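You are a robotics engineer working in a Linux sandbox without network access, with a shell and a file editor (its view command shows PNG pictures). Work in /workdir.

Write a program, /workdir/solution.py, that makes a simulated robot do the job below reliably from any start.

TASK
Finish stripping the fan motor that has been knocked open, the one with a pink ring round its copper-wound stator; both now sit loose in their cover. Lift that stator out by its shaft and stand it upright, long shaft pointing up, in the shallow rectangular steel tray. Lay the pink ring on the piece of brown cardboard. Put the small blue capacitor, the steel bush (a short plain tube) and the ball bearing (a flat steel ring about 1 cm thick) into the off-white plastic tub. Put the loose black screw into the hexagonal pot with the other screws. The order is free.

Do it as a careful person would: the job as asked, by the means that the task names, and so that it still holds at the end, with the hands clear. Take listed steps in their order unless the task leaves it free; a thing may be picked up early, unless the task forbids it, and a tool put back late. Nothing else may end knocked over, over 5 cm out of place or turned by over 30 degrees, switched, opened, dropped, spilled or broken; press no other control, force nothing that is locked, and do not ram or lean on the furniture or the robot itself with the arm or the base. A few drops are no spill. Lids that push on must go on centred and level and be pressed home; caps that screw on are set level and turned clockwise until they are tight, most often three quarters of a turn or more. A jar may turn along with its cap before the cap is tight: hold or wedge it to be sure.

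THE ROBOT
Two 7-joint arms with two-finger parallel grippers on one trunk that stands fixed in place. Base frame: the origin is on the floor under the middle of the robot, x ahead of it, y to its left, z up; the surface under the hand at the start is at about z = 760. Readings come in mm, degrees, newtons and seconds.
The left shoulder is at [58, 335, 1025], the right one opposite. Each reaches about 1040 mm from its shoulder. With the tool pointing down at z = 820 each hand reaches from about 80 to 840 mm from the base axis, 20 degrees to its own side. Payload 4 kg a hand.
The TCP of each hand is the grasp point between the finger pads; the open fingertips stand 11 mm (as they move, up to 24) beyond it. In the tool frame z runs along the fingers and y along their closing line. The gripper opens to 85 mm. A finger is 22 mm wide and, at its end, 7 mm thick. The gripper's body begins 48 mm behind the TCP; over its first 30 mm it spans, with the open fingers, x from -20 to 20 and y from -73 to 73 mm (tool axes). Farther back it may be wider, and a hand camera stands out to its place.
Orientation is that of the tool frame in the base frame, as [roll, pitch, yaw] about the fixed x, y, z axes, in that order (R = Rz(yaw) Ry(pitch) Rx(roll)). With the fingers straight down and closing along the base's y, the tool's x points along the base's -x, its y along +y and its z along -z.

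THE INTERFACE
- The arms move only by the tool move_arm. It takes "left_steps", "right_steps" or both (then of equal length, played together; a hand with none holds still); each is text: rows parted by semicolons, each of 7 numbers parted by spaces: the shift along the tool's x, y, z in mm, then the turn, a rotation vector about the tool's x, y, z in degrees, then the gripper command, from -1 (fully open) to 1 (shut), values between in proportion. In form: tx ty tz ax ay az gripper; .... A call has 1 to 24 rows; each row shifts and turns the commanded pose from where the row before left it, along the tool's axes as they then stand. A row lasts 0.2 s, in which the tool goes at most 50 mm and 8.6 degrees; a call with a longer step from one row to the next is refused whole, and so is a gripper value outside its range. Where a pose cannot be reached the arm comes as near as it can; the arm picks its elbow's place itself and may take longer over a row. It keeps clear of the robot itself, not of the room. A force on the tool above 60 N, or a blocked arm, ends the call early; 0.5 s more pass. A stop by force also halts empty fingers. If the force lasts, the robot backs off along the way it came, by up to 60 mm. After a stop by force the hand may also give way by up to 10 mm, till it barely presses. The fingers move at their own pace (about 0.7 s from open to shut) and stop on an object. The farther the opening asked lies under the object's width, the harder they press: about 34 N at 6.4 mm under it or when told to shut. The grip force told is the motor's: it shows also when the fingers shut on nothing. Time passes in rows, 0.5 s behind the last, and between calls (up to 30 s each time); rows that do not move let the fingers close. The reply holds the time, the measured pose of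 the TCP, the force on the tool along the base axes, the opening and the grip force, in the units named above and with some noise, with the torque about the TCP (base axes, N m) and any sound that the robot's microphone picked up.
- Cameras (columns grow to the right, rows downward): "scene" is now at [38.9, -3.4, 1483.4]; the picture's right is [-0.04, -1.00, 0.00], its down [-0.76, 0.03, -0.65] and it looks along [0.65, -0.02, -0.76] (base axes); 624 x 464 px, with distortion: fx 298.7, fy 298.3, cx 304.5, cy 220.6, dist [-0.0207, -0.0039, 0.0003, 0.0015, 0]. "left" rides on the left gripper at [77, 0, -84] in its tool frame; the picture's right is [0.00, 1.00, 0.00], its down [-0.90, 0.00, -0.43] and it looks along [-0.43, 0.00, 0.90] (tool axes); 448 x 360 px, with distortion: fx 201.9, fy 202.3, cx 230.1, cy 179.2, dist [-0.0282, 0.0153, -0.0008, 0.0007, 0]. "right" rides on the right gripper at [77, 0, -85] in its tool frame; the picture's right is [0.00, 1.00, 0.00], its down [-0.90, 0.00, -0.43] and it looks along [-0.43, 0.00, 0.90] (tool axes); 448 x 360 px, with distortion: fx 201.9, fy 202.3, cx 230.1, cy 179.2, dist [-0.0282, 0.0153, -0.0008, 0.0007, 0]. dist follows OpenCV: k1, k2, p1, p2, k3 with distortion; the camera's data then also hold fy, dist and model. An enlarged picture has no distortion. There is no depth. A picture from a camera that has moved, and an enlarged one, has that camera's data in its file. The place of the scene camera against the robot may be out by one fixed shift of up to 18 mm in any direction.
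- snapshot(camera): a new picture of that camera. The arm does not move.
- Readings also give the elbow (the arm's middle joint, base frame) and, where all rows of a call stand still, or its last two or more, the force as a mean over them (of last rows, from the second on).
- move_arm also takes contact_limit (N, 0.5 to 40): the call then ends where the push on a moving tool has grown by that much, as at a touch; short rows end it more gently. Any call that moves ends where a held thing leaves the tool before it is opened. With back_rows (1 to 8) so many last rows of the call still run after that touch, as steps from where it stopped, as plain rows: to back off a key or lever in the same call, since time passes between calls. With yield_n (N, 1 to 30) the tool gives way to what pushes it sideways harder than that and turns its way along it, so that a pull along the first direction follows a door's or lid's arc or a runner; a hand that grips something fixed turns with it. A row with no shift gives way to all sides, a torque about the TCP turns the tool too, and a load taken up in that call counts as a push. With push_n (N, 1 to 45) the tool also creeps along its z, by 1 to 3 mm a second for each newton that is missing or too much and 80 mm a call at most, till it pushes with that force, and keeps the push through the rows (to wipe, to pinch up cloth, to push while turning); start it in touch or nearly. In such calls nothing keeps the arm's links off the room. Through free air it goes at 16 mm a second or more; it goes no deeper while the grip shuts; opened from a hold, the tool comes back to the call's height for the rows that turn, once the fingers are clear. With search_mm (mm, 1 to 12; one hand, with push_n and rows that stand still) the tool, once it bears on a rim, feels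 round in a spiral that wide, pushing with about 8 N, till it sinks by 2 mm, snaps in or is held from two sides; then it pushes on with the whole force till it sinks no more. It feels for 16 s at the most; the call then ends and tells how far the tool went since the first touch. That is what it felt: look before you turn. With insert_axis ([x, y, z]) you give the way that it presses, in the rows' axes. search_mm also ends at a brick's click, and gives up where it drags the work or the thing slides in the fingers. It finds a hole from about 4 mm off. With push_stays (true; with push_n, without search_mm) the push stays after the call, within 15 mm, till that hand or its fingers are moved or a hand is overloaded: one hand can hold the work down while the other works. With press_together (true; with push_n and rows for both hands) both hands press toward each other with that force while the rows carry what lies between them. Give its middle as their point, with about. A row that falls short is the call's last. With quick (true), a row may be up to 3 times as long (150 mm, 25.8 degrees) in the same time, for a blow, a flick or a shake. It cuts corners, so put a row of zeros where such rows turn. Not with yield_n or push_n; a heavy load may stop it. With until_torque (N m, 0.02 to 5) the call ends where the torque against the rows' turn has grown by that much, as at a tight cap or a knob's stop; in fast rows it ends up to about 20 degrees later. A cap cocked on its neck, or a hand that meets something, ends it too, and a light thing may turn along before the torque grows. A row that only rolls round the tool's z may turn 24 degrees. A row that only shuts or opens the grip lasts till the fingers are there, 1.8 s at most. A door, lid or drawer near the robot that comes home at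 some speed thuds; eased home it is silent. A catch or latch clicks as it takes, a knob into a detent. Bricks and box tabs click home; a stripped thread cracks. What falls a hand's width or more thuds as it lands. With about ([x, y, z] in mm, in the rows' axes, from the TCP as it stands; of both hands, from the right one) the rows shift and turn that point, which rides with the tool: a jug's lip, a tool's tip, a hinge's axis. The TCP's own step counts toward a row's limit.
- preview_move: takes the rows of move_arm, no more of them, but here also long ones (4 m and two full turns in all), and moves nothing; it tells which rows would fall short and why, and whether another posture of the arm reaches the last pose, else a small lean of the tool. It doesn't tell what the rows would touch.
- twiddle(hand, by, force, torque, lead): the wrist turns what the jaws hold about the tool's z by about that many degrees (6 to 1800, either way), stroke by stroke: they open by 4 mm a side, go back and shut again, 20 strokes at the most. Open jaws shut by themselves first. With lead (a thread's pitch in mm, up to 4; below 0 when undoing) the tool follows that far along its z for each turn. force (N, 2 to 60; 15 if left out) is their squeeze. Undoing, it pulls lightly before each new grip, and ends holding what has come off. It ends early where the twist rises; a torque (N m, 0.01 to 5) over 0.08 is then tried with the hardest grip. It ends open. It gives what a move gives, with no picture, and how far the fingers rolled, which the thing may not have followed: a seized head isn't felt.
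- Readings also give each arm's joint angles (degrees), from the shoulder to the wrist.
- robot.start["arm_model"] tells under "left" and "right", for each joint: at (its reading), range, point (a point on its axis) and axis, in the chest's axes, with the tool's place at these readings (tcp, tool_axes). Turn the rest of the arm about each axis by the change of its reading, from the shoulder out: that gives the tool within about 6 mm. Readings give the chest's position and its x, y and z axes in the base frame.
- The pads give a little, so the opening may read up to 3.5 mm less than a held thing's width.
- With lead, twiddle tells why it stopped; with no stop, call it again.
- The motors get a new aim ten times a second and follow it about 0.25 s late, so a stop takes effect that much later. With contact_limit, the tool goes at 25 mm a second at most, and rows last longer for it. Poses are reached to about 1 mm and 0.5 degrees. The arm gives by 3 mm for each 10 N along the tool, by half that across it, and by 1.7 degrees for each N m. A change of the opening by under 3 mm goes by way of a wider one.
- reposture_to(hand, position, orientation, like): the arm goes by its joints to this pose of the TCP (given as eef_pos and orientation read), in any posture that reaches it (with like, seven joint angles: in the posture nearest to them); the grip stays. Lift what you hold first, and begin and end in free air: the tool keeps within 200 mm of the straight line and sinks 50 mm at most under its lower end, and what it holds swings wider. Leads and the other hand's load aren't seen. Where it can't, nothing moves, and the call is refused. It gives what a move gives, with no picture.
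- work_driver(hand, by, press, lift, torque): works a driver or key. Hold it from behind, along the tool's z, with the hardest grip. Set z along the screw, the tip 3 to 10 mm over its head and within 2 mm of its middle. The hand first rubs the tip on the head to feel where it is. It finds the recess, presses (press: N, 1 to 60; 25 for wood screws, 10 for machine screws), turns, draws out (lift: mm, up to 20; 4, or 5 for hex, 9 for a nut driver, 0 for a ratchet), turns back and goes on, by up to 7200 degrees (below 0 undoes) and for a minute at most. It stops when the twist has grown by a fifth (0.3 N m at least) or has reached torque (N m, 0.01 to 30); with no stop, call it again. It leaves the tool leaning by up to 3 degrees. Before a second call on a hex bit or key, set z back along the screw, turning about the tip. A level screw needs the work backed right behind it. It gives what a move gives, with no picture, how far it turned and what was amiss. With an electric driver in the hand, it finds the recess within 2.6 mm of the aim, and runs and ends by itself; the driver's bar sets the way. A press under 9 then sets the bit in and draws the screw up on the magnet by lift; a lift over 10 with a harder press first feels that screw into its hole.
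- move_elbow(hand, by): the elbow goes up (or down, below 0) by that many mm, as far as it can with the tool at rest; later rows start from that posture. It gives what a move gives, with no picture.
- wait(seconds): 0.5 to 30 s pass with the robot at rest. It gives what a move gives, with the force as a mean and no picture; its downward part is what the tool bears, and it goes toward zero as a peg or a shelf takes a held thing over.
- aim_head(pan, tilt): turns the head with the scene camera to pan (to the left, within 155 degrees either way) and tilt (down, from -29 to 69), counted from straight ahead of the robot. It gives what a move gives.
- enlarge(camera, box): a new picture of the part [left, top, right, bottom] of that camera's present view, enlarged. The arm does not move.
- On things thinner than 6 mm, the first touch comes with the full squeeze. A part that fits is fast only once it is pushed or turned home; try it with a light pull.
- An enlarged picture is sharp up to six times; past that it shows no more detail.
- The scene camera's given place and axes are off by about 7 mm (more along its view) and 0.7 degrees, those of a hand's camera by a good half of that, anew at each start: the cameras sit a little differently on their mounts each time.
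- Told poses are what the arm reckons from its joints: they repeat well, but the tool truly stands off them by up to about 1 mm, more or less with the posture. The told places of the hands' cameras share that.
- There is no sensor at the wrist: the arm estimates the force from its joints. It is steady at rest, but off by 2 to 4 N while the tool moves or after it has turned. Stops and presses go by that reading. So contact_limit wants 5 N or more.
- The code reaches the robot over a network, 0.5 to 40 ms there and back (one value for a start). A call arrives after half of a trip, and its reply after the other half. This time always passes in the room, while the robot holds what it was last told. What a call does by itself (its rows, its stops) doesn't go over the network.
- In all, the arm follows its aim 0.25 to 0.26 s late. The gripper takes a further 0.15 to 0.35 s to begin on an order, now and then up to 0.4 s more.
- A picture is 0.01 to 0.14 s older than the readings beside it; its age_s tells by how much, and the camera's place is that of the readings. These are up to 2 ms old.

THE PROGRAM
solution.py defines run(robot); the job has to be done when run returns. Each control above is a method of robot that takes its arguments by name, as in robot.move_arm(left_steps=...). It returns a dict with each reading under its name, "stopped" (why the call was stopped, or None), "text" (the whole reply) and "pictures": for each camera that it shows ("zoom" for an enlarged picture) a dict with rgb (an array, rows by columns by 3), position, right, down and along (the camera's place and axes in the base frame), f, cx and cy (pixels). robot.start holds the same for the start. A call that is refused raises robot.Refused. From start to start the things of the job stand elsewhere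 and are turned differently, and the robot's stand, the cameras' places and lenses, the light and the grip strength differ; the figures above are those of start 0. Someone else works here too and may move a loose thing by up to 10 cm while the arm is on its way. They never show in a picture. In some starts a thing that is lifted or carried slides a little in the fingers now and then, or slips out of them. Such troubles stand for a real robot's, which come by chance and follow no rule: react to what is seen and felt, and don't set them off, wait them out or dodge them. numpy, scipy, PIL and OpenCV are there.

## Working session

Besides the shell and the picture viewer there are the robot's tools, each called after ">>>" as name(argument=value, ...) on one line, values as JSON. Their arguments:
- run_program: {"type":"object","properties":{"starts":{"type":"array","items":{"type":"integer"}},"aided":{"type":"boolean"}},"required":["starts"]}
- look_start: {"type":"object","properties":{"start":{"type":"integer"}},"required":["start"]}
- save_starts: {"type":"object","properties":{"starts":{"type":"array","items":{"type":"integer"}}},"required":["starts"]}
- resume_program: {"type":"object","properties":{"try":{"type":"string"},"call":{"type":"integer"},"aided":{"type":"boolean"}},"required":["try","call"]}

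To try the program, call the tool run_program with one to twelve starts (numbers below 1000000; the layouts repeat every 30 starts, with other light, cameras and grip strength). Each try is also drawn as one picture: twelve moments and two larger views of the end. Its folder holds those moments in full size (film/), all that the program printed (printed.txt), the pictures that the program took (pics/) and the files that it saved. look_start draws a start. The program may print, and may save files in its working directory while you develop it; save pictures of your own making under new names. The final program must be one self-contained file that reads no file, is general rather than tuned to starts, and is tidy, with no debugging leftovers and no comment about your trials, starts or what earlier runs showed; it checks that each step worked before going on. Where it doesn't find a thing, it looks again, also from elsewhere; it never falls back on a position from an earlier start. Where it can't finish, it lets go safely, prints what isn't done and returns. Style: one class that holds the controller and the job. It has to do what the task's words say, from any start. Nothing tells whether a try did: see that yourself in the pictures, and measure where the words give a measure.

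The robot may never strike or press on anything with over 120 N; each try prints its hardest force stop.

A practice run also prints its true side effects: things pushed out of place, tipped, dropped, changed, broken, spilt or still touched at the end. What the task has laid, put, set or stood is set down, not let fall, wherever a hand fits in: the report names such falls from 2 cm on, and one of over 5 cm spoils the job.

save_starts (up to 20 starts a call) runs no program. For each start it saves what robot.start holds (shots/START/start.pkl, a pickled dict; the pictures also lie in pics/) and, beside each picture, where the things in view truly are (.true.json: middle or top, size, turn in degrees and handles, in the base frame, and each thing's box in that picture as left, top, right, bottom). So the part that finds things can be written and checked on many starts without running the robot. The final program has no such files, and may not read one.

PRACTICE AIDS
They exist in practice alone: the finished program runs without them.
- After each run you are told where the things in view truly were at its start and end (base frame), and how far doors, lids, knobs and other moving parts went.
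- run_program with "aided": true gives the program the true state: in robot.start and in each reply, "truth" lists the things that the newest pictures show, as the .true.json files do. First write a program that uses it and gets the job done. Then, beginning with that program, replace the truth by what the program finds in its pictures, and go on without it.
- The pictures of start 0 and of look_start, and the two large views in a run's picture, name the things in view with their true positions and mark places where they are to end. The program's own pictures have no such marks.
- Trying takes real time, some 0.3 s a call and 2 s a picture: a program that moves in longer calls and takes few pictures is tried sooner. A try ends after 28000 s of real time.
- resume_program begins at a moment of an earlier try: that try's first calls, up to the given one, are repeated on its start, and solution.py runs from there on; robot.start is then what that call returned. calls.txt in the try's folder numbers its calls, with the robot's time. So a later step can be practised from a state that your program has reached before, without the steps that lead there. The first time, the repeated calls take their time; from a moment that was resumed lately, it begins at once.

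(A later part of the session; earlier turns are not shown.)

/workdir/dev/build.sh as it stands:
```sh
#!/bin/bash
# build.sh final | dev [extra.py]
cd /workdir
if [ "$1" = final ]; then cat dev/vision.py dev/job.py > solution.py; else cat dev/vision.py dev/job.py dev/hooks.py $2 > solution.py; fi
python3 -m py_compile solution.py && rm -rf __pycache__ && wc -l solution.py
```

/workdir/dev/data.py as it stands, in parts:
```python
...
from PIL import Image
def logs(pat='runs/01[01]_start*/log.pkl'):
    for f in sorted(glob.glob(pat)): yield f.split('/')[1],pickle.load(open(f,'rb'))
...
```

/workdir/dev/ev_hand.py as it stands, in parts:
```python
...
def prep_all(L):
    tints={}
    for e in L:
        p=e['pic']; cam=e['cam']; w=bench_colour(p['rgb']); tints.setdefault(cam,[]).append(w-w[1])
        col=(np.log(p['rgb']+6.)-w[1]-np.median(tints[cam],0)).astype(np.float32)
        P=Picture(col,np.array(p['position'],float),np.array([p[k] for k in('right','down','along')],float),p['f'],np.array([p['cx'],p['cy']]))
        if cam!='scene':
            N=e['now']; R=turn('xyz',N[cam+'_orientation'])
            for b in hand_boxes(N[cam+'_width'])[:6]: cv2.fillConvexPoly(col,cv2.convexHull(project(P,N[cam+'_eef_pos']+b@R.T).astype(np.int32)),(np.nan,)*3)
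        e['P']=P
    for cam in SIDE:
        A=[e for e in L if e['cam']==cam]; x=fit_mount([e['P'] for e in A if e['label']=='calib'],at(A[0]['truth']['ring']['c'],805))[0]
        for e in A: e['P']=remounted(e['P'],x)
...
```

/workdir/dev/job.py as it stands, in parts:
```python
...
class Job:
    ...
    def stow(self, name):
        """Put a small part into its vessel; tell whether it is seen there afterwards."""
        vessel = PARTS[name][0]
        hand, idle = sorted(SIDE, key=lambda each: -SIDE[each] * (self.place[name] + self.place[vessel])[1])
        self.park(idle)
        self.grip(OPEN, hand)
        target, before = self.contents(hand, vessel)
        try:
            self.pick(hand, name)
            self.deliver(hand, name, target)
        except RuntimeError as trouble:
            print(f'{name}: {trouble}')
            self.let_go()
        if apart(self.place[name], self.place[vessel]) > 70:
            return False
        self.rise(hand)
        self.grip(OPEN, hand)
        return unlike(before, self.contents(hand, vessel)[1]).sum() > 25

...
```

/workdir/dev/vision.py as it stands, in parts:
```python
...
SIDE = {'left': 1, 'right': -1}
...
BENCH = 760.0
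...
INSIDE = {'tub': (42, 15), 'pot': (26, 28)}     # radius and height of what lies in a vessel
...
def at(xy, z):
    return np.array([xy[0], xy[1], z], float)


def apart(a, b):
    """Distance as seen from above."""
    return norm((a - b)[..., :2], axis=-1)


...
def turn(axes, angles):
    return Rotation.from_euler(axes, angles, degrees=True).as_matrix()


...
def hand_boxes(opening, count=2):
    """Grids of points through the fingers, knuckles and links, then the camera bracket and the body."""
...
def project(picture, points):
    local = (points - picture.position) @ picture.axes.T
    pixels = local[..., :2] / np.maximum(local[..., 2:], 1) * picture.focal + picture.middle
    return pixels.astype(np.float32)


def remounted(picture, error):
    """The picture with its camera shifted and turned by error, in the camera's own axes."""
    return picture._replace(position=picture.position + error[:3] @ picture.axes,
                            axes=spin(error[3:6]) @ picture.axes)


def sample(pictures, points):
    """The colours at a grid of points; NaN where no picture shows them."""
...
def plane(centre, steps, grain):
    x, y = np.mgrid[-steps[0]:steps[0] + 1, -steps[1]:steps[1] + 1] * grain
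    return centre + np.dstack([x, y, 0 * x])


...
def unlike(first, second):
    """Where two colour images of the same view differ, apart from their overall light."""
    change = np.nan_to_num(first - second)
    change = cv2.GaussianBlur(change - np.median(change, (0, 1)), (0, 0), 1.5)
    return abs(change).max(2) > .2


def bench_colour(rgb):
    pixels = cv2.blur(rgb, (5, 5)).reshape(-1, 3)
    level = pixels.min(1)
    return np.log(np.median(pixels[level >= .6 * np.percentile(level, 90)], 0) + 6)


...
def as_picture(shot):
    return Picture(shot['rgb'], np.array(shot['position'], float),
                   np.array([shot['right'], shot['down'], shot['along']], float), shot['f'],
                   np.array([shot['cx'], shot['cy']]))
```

View /workdir/runs/012_start7/film.png

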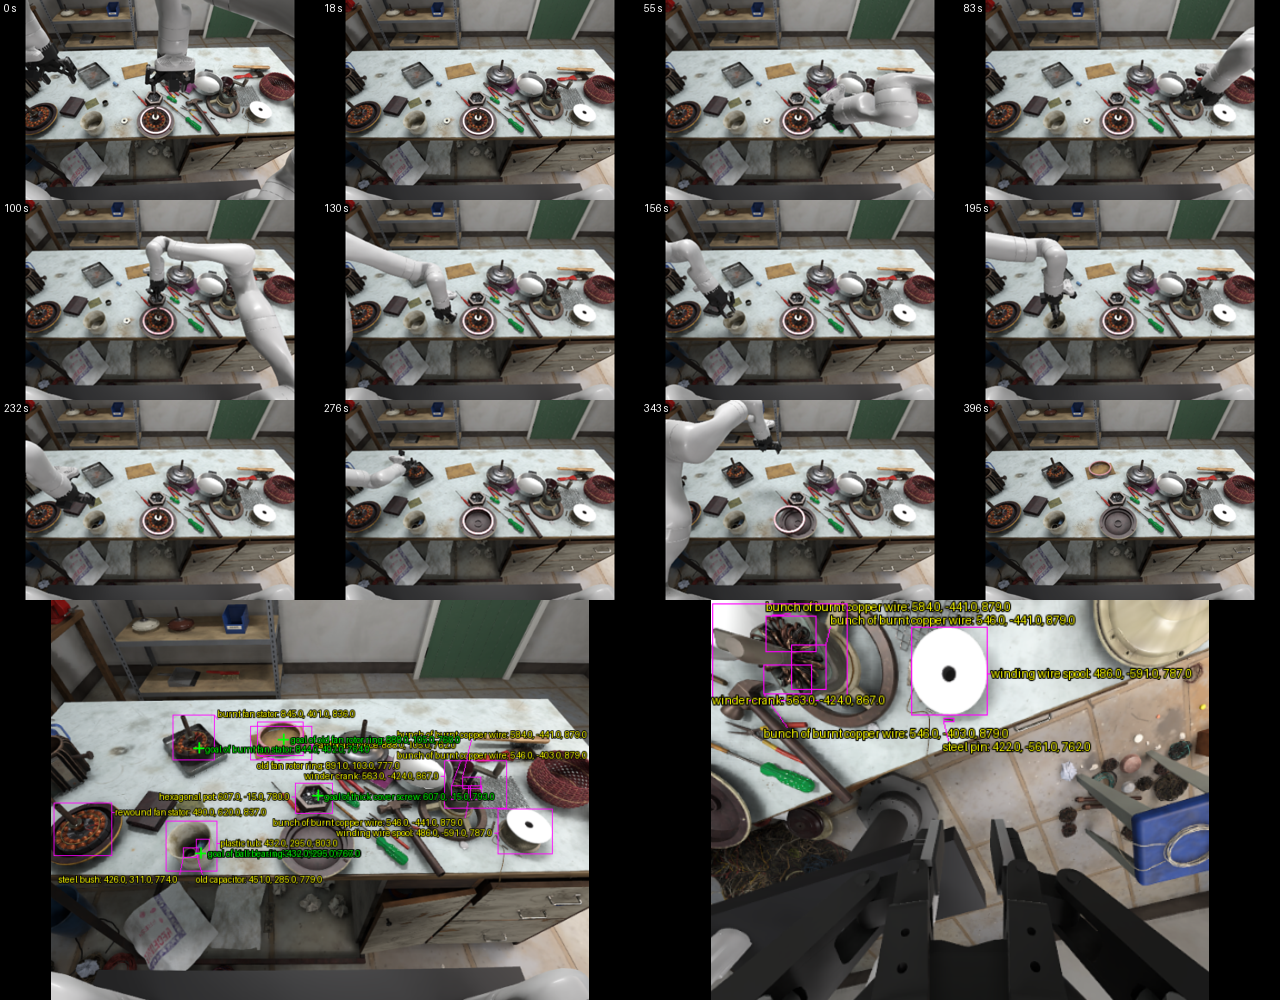

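```bash
cd /workdir; grep -v '^ *[0-9.]*     ' runs/012_start7/trace.txt | cut -c1-170
```

```text
  18.2 FIND ring get_bearings #5 score 0.82 [437.8  -7.1 805. ] yaw -3 (160, 160) off 293.5 err [-12.2  12.9]
  29.4 FIND ring look #6 score 0.84 [453.  -21.7 805. ] yaw -3 (160, 160) off 21.0 err [ 3.  -1.7]
  30.8 FIND ring look #7 score 0.86 [452.6 -21.3 805. ] yaw -3 (160, 160) off 0.6 err [ 2.6 -1.3]
  38.5 FIT_MOUNT ([-0.72, 0.92, -4.01, 0.29, -0.27, 0.03], array([450. , -20.3, 805. ]), array([ 0. , -0.3, 13. ])) 0.0s
  54.9 FIND ring look #11 score 0.80 [451.2 -18.5 805. ] yaw -3 (160, 160) off 3.1 err [1.2 1.5]
  62.8 FIT_MOUNT ([0.12, 0.52, -4.65, 0.47, -0.06, -0.27], array([449.7, -20.2, 805. ]), array([-0.3, -0.2, 13. ])) 0.0s
  62.8 FIND tub get_bearings #14 score 0.75 [429.4 287.  847. ] yaw -5 (106, 106) off 402.0 err [-2.6 -8. ]
  62.8 FIND pot get_bearings #14 score 0.70 [603.2 -14.1 800. ] yaw 37 (108, 94) off 131.3 err [-3.8  0.9]
  62.8 FIND tray get_bearings #14 score 0.80 [803.8 385.8 784. ] yaw 40 (213, 143) off 373.1 err [-40.2 -16.2]
  62.8 FIND cardboard get_bearings #14 score 0.87 [873.8 105.8 765. ] yaw 107 (200, 130) off 167.4 err [-14.2   0.8]
  62.8 FIND screw get_bearings #14 score 0.73 [ 472.9 -328.5  764. ] yaw 246 (24, 10) off 433.1 err [3.9 9.5]
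  62.8 FIND bearing get_bearings #14 score 0.83 [467.4 146.3 771. ] yaw -7 (35, 35) off 291.4 err [-1.6 -3.7]
  62.8 FIND bush get_bearings #14 score 0.74 [587.3 269.2 780. ] yaw -8 (32, 32) off 287.2 err [-5.7 -5.8]
  62.8 FIND capacitor get_bearings #14 score 0.83 [743.5 235.3 770. ] yaw 49 (33, 20) off 215.7 err [-6.5 -0.7]
  80.0 FIND pot look #15 score 0.71 [607.2 -14.8 800. ] yaw 36 (108, 94) off 4.1 err [0.2 0.2]
  82.6 FIND screw look #16 score 0.74 [ 471.2 -336.4  764. ] yaw 249 (24, 10) off 8.1 err [2.2 1.6]
  82.6 CHOOSE_GRIP (array([ 471.2, -336.4,  784.9]), array([180.,   0.,  69.]), 24) 0.0s
  87.5 FIND screw glance #17 score 0.73 [ 470.4 -335.4  764. ] yaw 250 (24, 10) off 1.2 err [1.4 2.6]
  89.5 FIND screw glance #18 score 0.60 [ 471.1 -333.8  764. ] yaw 251 (24, 10) off 2.6 err [2.1 4.2]
  93.0 HELD screw [ 470. -338.  765.] [ 469. -339.  833.] tilt 0 ('in hand', array([ -5. ,  -0.4, -48.6]))
  94.7 HELD screw [ 469. -339.  833.] [603. -16. 835.] tilt 0 ('in hand', array([345.1,   8.6,  17.2]))
  98.1 FIND pot glance #19 score 0.59 [609.2 -14.8 800. ] yaw 36 (108, 94) off 2.0 err [2.2 0.2]
  98.1 HELD screw [603. -16. 835.] [603. -17. 805.] tilt 0 ('in hand', array([-4.7,  0.5, 49.9]))
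  99.8 HELD screw [603. -17. 805.] [603. -16. 786.] tilt 0 ('in hand', array([-4.2, -1. , 38.5]))
 111.0 FIND pot look #20 score 0.73 [608.2 -14.8 800. ] yaw 36 (108, 94) off 1.0 err [1.2 0.2]
 111.0 UNLIKE 957 0.0s
 118.2 FIND tub look #21 score 0.82 [432.4 293.4 847. ] yaw -5 (106, 106) off 7.0 err [ 0.4 -1.6]
 123.5 FIND bearing look #22 score 0.59 [469.5 148.9 771. ] yaw -7 (35, 35) off 3.4 err [ 0.5 -1.1]
 123.5 CHOOSE_GRIP (array([469.5, 148.9, 784.9]), array([180. ,   0. , -23.9]), 49) 0.1s
 126.5 FIND bearing glance #23 score 0.57 [469.8 148.9 771. ] yaw -7 (35, 35) off 0.3 err [ 0.8 -1.1]
 128.3 FIND bearing glance #24 score 0.36 [469.5 148.9 771. ] yaw -7 (35, 35) off 0.1 err [ 0.5 -1.1]
 132.3 HELD bearing [469. 149. 765.] [471. 153. 765.] tilt 0 ('in hand', array([ 0. , -4.6, 20.4]))
 134.6 PRINT bearing: stopped in row 8 (left hand): the held thing left the tool; the commanded pose is now the measured one
 140.9 FIND tub look #25 score 0.83 [432.  295.1 847. ] yaw -5 (106, 106) off 1.7 err [0.  0.1]
 142.6 FIND bearing look #26 score 0.58 [471.7 152.5 771. ] yaw -7 (35, 35) off 4.0 err [ 0.7 -0.5]
 142.6 CHOOSE_GRIP (array([471.7, 152.5, 784.9]), array([180. ,   0. , -23.3]), 49) 0.1s
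 145.7 FIND bearing glance #27 score 0.63 [471.3 152.5 771. ] yaw -7 (35, 35) off 0.4 err [ 0.3 -0.5]
 147.5 FIND bearing glance #28 score 0.36 [471.9 151.9 771. ] yaw -7 (35, 35) off 0.6 err [ 0.9 -1.1]
 151.3 HELD bearing [471. 153. 765.] [471. 153. 880.] tilt 0 ('in hand', array([ -0.2,  -0.6, -95.3]))
 153.4 HELD bearing [471. 153. 880.] [438. 304. 881.] tilt 17 ('in hand', array([ -90.5, -126. ,   18. ]))
 156.3 FIND tub glance #29 score 0.51 [432.6 295.5 847. ] yaw -5 (106, 106) off 0.8 err [0.6 0.5]
 156.3 HELD bearing [438. 304. 881.] [433. 296. 852.] tilt 17 ('in hand', array([-1.1,  0.4, 49.8]))
 157.9 HELD bearing [433. 296. 852.] [425. 286. 811.] tilt 17 ('in hand', array([-0.4, -0.3, 61.8]))
 161.2 HELD bearing [425. 286. 811.] [417. 276. 769.] tilt 0 ('in hand', array([-0.2, -1.1, 63. ]))
 170.0 FIND tub look #30 score 0.83 [431.7 294.7 847. ] yaw -5 (106, 106) off 0.5 err [-0.3 -0.3]
 170.0 UNLIKE 1158 0.0s
 171.4 FIND tub look #31 score 0.83 [432.1 294.5 847. ] yaw -5 (106, 106) off 0.4 err [ 0.1 -0.5]
 173.2 FIND bush look #32 score 0.62 [593.9 275.  780. ] yaw -8 (32, 32) off 8.8 err [ 0.9 -0. ]
 173.2 CHOOSE_GRIP (array([593.9, 275. , 790.7]), array([180. ,   0. ,  -5.9]), 46) 0.1s
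 176.5 FIND bush glance #33 score 0.73 [593.2 273.6 780. ] yaw -8 (32, 32) off 1.6 err [ 0.2 -1.4]
 178.2 FIND bush glance #34 score 0.70 [594.1 273.7 780. ] yaw -8 (32, 32) off 1.3 err [ 1.1 -1.3]
 182.2 HELD bush [593. 274. 770.] [593. 275. 878.] tilt 0 ('in hand', array([ -0.5,  -1.2, -86.4]))
 184.3 HELD bush [593. 275. 878.] [436. 287. 879.] tilt 17 ('in hand', array([-157.6,    3.1,   20.6]))
 186.9 FIND tub glance #35 score 0.56 [430.8 294.  847. ] yaw -5 (106, 106) off 1.3 err [-1.2 -1. ]
 186.9 HELD bush [436. 287. 879.] [433. 295. 849.] tilt 17 ('in hand', array([-0. , -1.3, 52.4]))
 188.4 HELD bush [433. 295. 849.] [428. 306. 808.] tilt 17 ('in hand', array([-0.3, -0.8, 64.7]))
 191.9 HELD bush [428. 306. 808.] [426. 310. 774.] tilt 0 ('in hand', array([ 5.1, -0.6, 55.5]))
 200.7 FIND tub look #36 score 0.83 [432.1 294.7 847. ] yaw -5 (106, 106) off 0.2 err [ 0.1 -0.3]
 200.7 UNLIKE 2040 0.0s
 202.2 FIND tub look #37 score 0.83 [431.8 294.4 847. ] yaw -5 (106, 106) off 0.4 err [-0.2 -0.6]
 204.8 FIND capacitor look #38 score 0.81 [750.9 235.6 770. ] yaw 50 (33, 20) off 7.4 err [ 0.9 -0.4]
 204.8 CHOOSE_GRIP (array([750.9, 235.6, 784.9]), array([180.,   0.,  50.]), 34) 0.0s
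 209.1 FIND capacitor glance #39 score 0.87 [750.1 234.  770. ] yaw 50 (33, 20) off 1.8 err [ 0.1 -2. ]
 211.0 FIND capacitor glance #40 score 0.73 [749.7 234.4 770. ] yaw 50 (33, 20) off 1.7 err [-0.3 -1.6]
 214.5 HELD capacitor [751. 235. 770.] [751. 235. 885.] tilt 1 ('in hand', array([   0.4,    0.8, -100.7]))
 216.7 HELD capacitor [751. 235. 885.] [420. 296. 886.] tilt 17 ('in hand', array([-164.9, -292.9,   12.2]))
 220.0 FIND tub glance #41 score 0.67 [432.3 293.8 847. ] yaw -5 (106, 106) off 0.8 err [ 0.3 -1.2]
 220.0 HELD capacitor [420. 296. 886.] [429. 295. 857.] tilt 17 ('in hand', array([ 1. ,  0. , 44.6]))
 221.5 HELD capacitor [429. 295. 857.] [444. 294. 807.] tilt 17 ('in hand', array([-0. , -1.1, 66.1]))
 225.7 HELD capacitor [444. 294. 807.] [453. 288. 783.] tilt 43 ('in hand', array([ 2.2,  4.9, 39.9]))
 226.8 MOVED capacitor [453. 288. 783.] [451. 285. 779.] tilt 47
 233.2 FIND tub look #42 score 0.82 [432.2 295.  847. ] yaw -5 (106, 106) off 0.7 err [ 0.2 -0. ]
 233.2 UNLIKE 1730 0.0s
 237.8 FIND tray look #43 score 0.83 [845.2 400.8 784. ] yaw 39 (213, 143) off 44.1 err [ 1.2 -1.2]
 240.5 FIND tray look #44 score 0.86 [845.3 400.8 784. ] yaw 39 (213, 143) off 0.1 err [ 1.3 -1.2]
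 244.4 FIND stator look #45 score 0.82 [451.1 -20.1 812. ] yaw -4 (90, 90) off 1.4 err [ 1.1 -0.1]
 244.4 FIND shaft sight_stator #45 score 0.81 [451.  -20.4 909. ] yaw -7 (14.4, 14.4) off 0.4 err [ 1.  -0.4]
 244.4 SIGHT_STATOR (array([451. , -20.4, 909. ]), 'lean 0.0') 0.1s
 244.4 CHOOSE_GRIP (array([449.9, -15.9, 880.9]), array([180. , -68. , -76.9]), 50) 0.0s
 250.0 FIND shaft glance #46 score 0.81 [449.8 -21.3 909. ] yaw -7 (14.4, 14.4) off 1.5 err [-0.2 -1.3]
 256.2 PLAN_LANDING (array([841.8, 401.1, 881. ]), array([180. , -68. ,  -9.8])) 0.2s
 256.2 PLAN_ROUTE [625.9 321.7 939. ] 0.1s
 256.2 HELD stator [450. -20. 837.] [452. -19. 895.] tilt 0 ('in hand', array([13.9, -1.9, -3.1]))
 259.0 HELD stator [452. -19. 895.] [629. 321. 895.] tilt 0 ('in hand', array([-149.2, -248.6, -252.3]))
 262.9 FIND tray glance #47 score 0.80 [844.2 401.3 784. ] yaw 39 (213, 143) off 1.1 err [ 0.2 -0.7]
 262.9 HELD stator [629. 321. 895.] [756. 392. 897.] tilt 0 ('in hand', array([  5.4, -91.1, 123.1]))
 266.8 HELD stator [756. 392. 897.] [845. 400. 887.] tilt 0 ('in hand', array([-16. , -22.9, 102.6]))
 269.0 HELD stator [845. 400. 887.] [845. 401. 869.] tilt 0 ('in hand', array([-56. ,  -1.3,  25.2]))
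 271.1 HELD stator [845. 401. 869.] [845. 401. 836.] tilt 0 ('in hand', array([-70.4,  -0.3,  31.3]))
 287.2 FIND tray look #48 score 0.83 [845.8 400.2 784. ] yaw 39 (213, 143) off 0.8 err [ 1.8 -1.8]
 288.5 FIND stator look #49 score 0.81 [845.3 399.9 812. ] yaw -4 (90, 90) off 0.9 err [ 0.3 -1.1]
 288.5 FIND shaft sight_stator #49 score 0.73 [846.  399.5 909. ] yaw -7 (14.4, 14.4) off 0.8 err [ 1.  -1.5]
 288.5 SIGHT_STATOR (array([846. , 399.5, 909. ]), 'lean 0.0') 0.0s
 291.4 FIND cardboard look #50 score 0.87 [888.3 104.4 765. ] yaw 106 (200, 130) off 14.6 err [ 0.3 -0.6]
 294.6 FIND ring look #51 score 0.82 [450.8 -20.5 805. ] yaw -3 (160, 160) off 2.1 err [ 0.8 -0.5]
 294.6 FIT_RING (array([450.8, -20. , 805.3]), 'lean 0.0') 0.0s
 307.8 FIND ring look #52 score 0.86 [450.  -20.7 805. ] yaw -3 (160, 160) off 0.8 err [ 0.  -0.7]
 323.6 HELD ring [451. -20. 792.] [450. -20. 816.] tilt 0 ('in hand', array([  1.8, -75.5,   8.2])) ('in hand', array([  2.1, -76.1,   8.7]))
 325.5 HELD ring [450. -20. 816.] [451.  25. 816.] tilt 0 ('in hand', array([-48.7, -76.6,  10. ])) ('in hand', array([ 33.1, -75.4,  48.9]))
 327.4 HELD ring [451.  25. 816.] [451.  25. 809.] tilt 0 ('in hand', array([-11.1, -76.6,  35.8])) ('in hand', array([-11.4, -75. ,  36.4]))
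 342.7 FIND cardboard look #53 score 0.87 [888.7 105.4 765. ] yaw 106 (200, 130) off 1.1 err [0.7 0.4]
 345.9 FIND ring look #54 score 0.87 [452.9  24.6 821. ] yaw -3 (160, 160) off 2.1 err [-0.1 -0.4]
 345.9 FIT_RING (array([452.9,  24.4, 820. ]), 'lean 0.0') 0.0s
 345.9 CHOOSE_GRIP (array([380.2,  10.7, 821.3]), array([-180. ,  -49.4,  -77.9]), 30) 0.0s
 354.2 FIND ring glance #55 score 0.64 [453.1  23.4 820. ] yaw -3 (160, 160) off 1.0 err [ 0.1 -1.6]
 359.0 PLAN_LANDING (array([822.3,  70.9, 790.8]), array([180. , -49.4, -60.2])) 0.2s
 359.0 PLAN_ROUTE [631.1 198.8 847.8] 0.1s
 359.0 HELD ring [453.  22. 808.] [454.  18. 826.] tilt 6 ('in hand', array([ 10.1, -74.3,   3.9]))
 361.2 HELD ring [454.  18. 826.] [699. 229. 825.] tilt 6 ('in hand', array([-111. , -358.4,  -96.4]))
 364.8 FIND cardboard glance #57 score 0.75 [886.9 104.5 765. ] yaw 106 (200, 130) off 2.1 err [-1.1 -0.5]
 364.8 HELD ring [699. 229. 825.] [807. 131. 826.] tilt 6 ('in hand', array([  79.3, -119.2,  125.2]))
 368.5 HELD ring [807. 131. 826.] [890. 100. 819.] tilt 7 ('in hand', array([  27.4, -131.2,   77.4]))
 370.7 HELD ring [890. 100. 819.] [890. 101. 800.] tilt 7 ('in hand', array([-26.3, -74.2,  32.5]))
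 372.0 HELD ring [890. 101. 800.] [891. 103. 778.] tilt 0 ('in hand', array([-29.2, -75.8,  34.4]))
 386.7 FIND cardboard look #58 score 0.70 [888.1 103.6 765. ] yaw 106 (200, 130) off 1.9 err [ 0.1 -1.4]
 388.5 FIND ring look #59 score 0.76 [893.1 101.6 787. ] yaw -3 (160, 160) off 5.8 err [ 2.1 -1.4]
 388.5 FIT_RING (array([891.6, 102. , 790.7]), 'lean 0.0') 0.0s
 391.5 FIND tray look #60 score 0.84 [844.9 400.2 784. ] yaw 39 (213, 143) off 0.9 err [ 0.9 -1.8]
 392.8 FIND stator look #61 score 0.81 [845.3 400.1 812. ] yaw -4 (90, 90) off 0.2 err [ 0.3 -0.9]
 392.8 FIND shaft sight_stator #61 score 0.73 [846.  399.6 909. ] yaw -7 (14.4, 14.4) off 0.9 err [ 1.  -1.4]
 392.8 SIGHT_STATOR (array([846. , 399.6, 909. ]), 'lean 0.0') 0.1s
 396.1 PRINT Done.
```

```bash
cd /workdir; cat dev/data.py; cat > dev/nd.py <<'EOF'
# helpers for the new log format
import sys,glob,pickle
sys.path.insert(0,'/workdir/dev')
exec(open('/workdir/dev/vision.py').read())
np.set_printoptions(precision=1,suppress=True,linewidth=200)
def load(d):
    L=pickle.load(open(d+'/log.pkl','rb')); tints={}
    for e in L:
        shot=dict(e['pic'],rgb=cv2.imdecode(e['pic']['rgb'],1)); e['rgb']=shot['rgb']
        b=bench_colour(shot['rgb']); tints.setdefault(e['cam'],[]).append(b-b[1]); e['off']=b[1]+np.median(tints[e['cam']],0); e['shot']=shot
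    return L
def view(e):
    p=remounted(as_picture(e['shot'])._replace(colour=(np.log(e['rgb']+6.0)-e['off']).astype(np.float32)),e['mount'])
    h=e['cam']
    if h in SIDE:
        tcp=np.array(e['now'][h+'_eef_pos']); axes=turn('xyz',e['now'][h+'_orientation'])
        for c in hand_boxes(e['now'][h+'_width'])[:6]:
            cv2.fillConvexPoly(p.colour,cv2.convexHull(project(p,tcp+c@axes.T).astype(np.int32)),(np.nan,)*3)
    return p
def show(c): return np.clip(np.nan_to_num(np.exp(c))*200,0,255).astype(np.uint8)
def sheet(ims,cols,out='/workdir/tmp/a.png',labels=None):
    h=max(i.shape[0] for i in ims); w=max(i.shape[1] for i in ims); rows=-(-len(ims)//cols)
    S=np.zeros((rows*h,cols*w,3),np.uint8)
    for k,i in enumerate(ims):
        r,c=divmod(k,cols); S[r*h:r*h+i.shape[0],c*w:c*w+i.shape[1]]=i
        if labels: cv2.putText(S,str(labels[k]),(c*w+2,r*h+11),cv2.FONT_HERSHEY_SIMPLEX,.38,(255,255,0),1)
    cv2.imwrite(out,S[...,::-1])
EOF
cat > dev/ev_cont.py <<'EOF'
exec(open('/workdir/dev/nd.py').read())
ims=[];lab=[]
for d in sorted(glob.glob(sys.argv[1])):
    L=load(d); last={}
    for i,e in enumerate(L):
        if 'contents' in e['label'] and e['finds']:
            k,s,pl=e['finds'][0][:3]; r,h=INSIDE[k]
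            pts=plane(at(pl,BENCH+h),(r,r),1); c=sample([view(e)],pts); c[apart(pts,pl)>r]=np.nan
            n=unlike(last[k],c).sum() if k in last else -1; last[k]=c
            ims.append(cv2.resize(show(c),(170,170))); lab.append('%s #%d %d'%(d[-7:],i,n))
sheet(ims,9,labels=lab)
EOF
python3 dev/ev_cont.py 'runs/012_*'
```

```text
import pickle,glob,numpy as np,cv2
from PIL import Image
def logs(pat='runs/01[01]_start*/log.pkl'):
    for f in sorted(glob.glob(pat)): yield f.split('/')[1],pickle.load(open(f,'rb'))
def sheet(ims,cols,path,size=None,labels=None):
    if size: ims=[cv2.resize(i,(size,int(size*i.shape[0]/i.shape[1])) if i.shape[1]>=i.shape[0] else (int(size*i.shape[1]/i.shape[0]),size),interpolation=cv2.INTER_AREA if i.shape[1]>size else cv2.INTER_CUBIC) for i in ims]
    h=max(i.shape[0] for i in ims); w=max(i.shape[1] for i in ims); rows=-(-len(ims)//cols)
    W=np.zeros((h*rows,w*cols,3),np.uint8)
    for k,i in enumerate(ims):
        if i.ndim==2: i=np.dstack([i]*3)
        i=np.ascontiguousarray(np.clip(i,0,255).astype(np.uint8))
        if labels: cv2.putText(i,labels[k],(2,11),0,.38,(255,255,0),1,cv2.LINE_AA)
        W[k//cols*h:k//cols*h+i.shape[0],k%cols*w:k%cols*w+i.shape[1]]=i
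    Image.fromarray(W).save(path)
```

View /workdir/tmp/a.png

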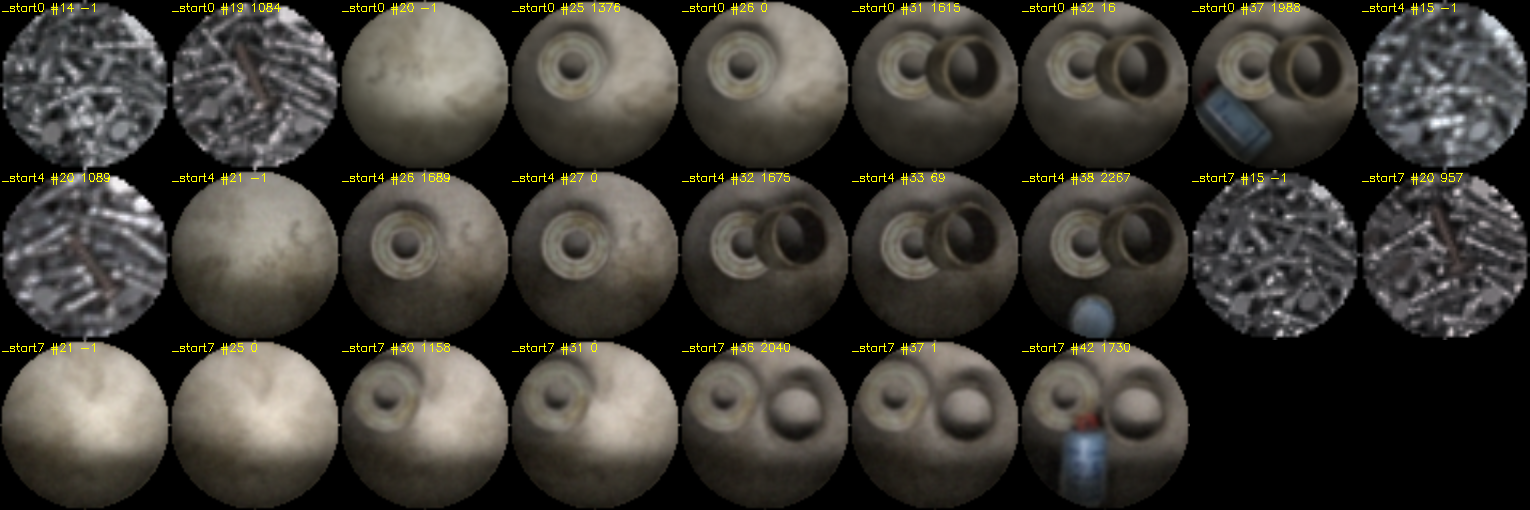

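```bash
cd /workdir; sed -i 's/\[1\]).sum() > 25$/[1]).sum() > 200/' dev/job.py; grep -n 'sum() > 200' dev/job.py; dev/build.sh dev
```

```text
418:        return unlike(before, self.contents(hand, vessel)[1]).sum() > 200
1052 solution.py
```

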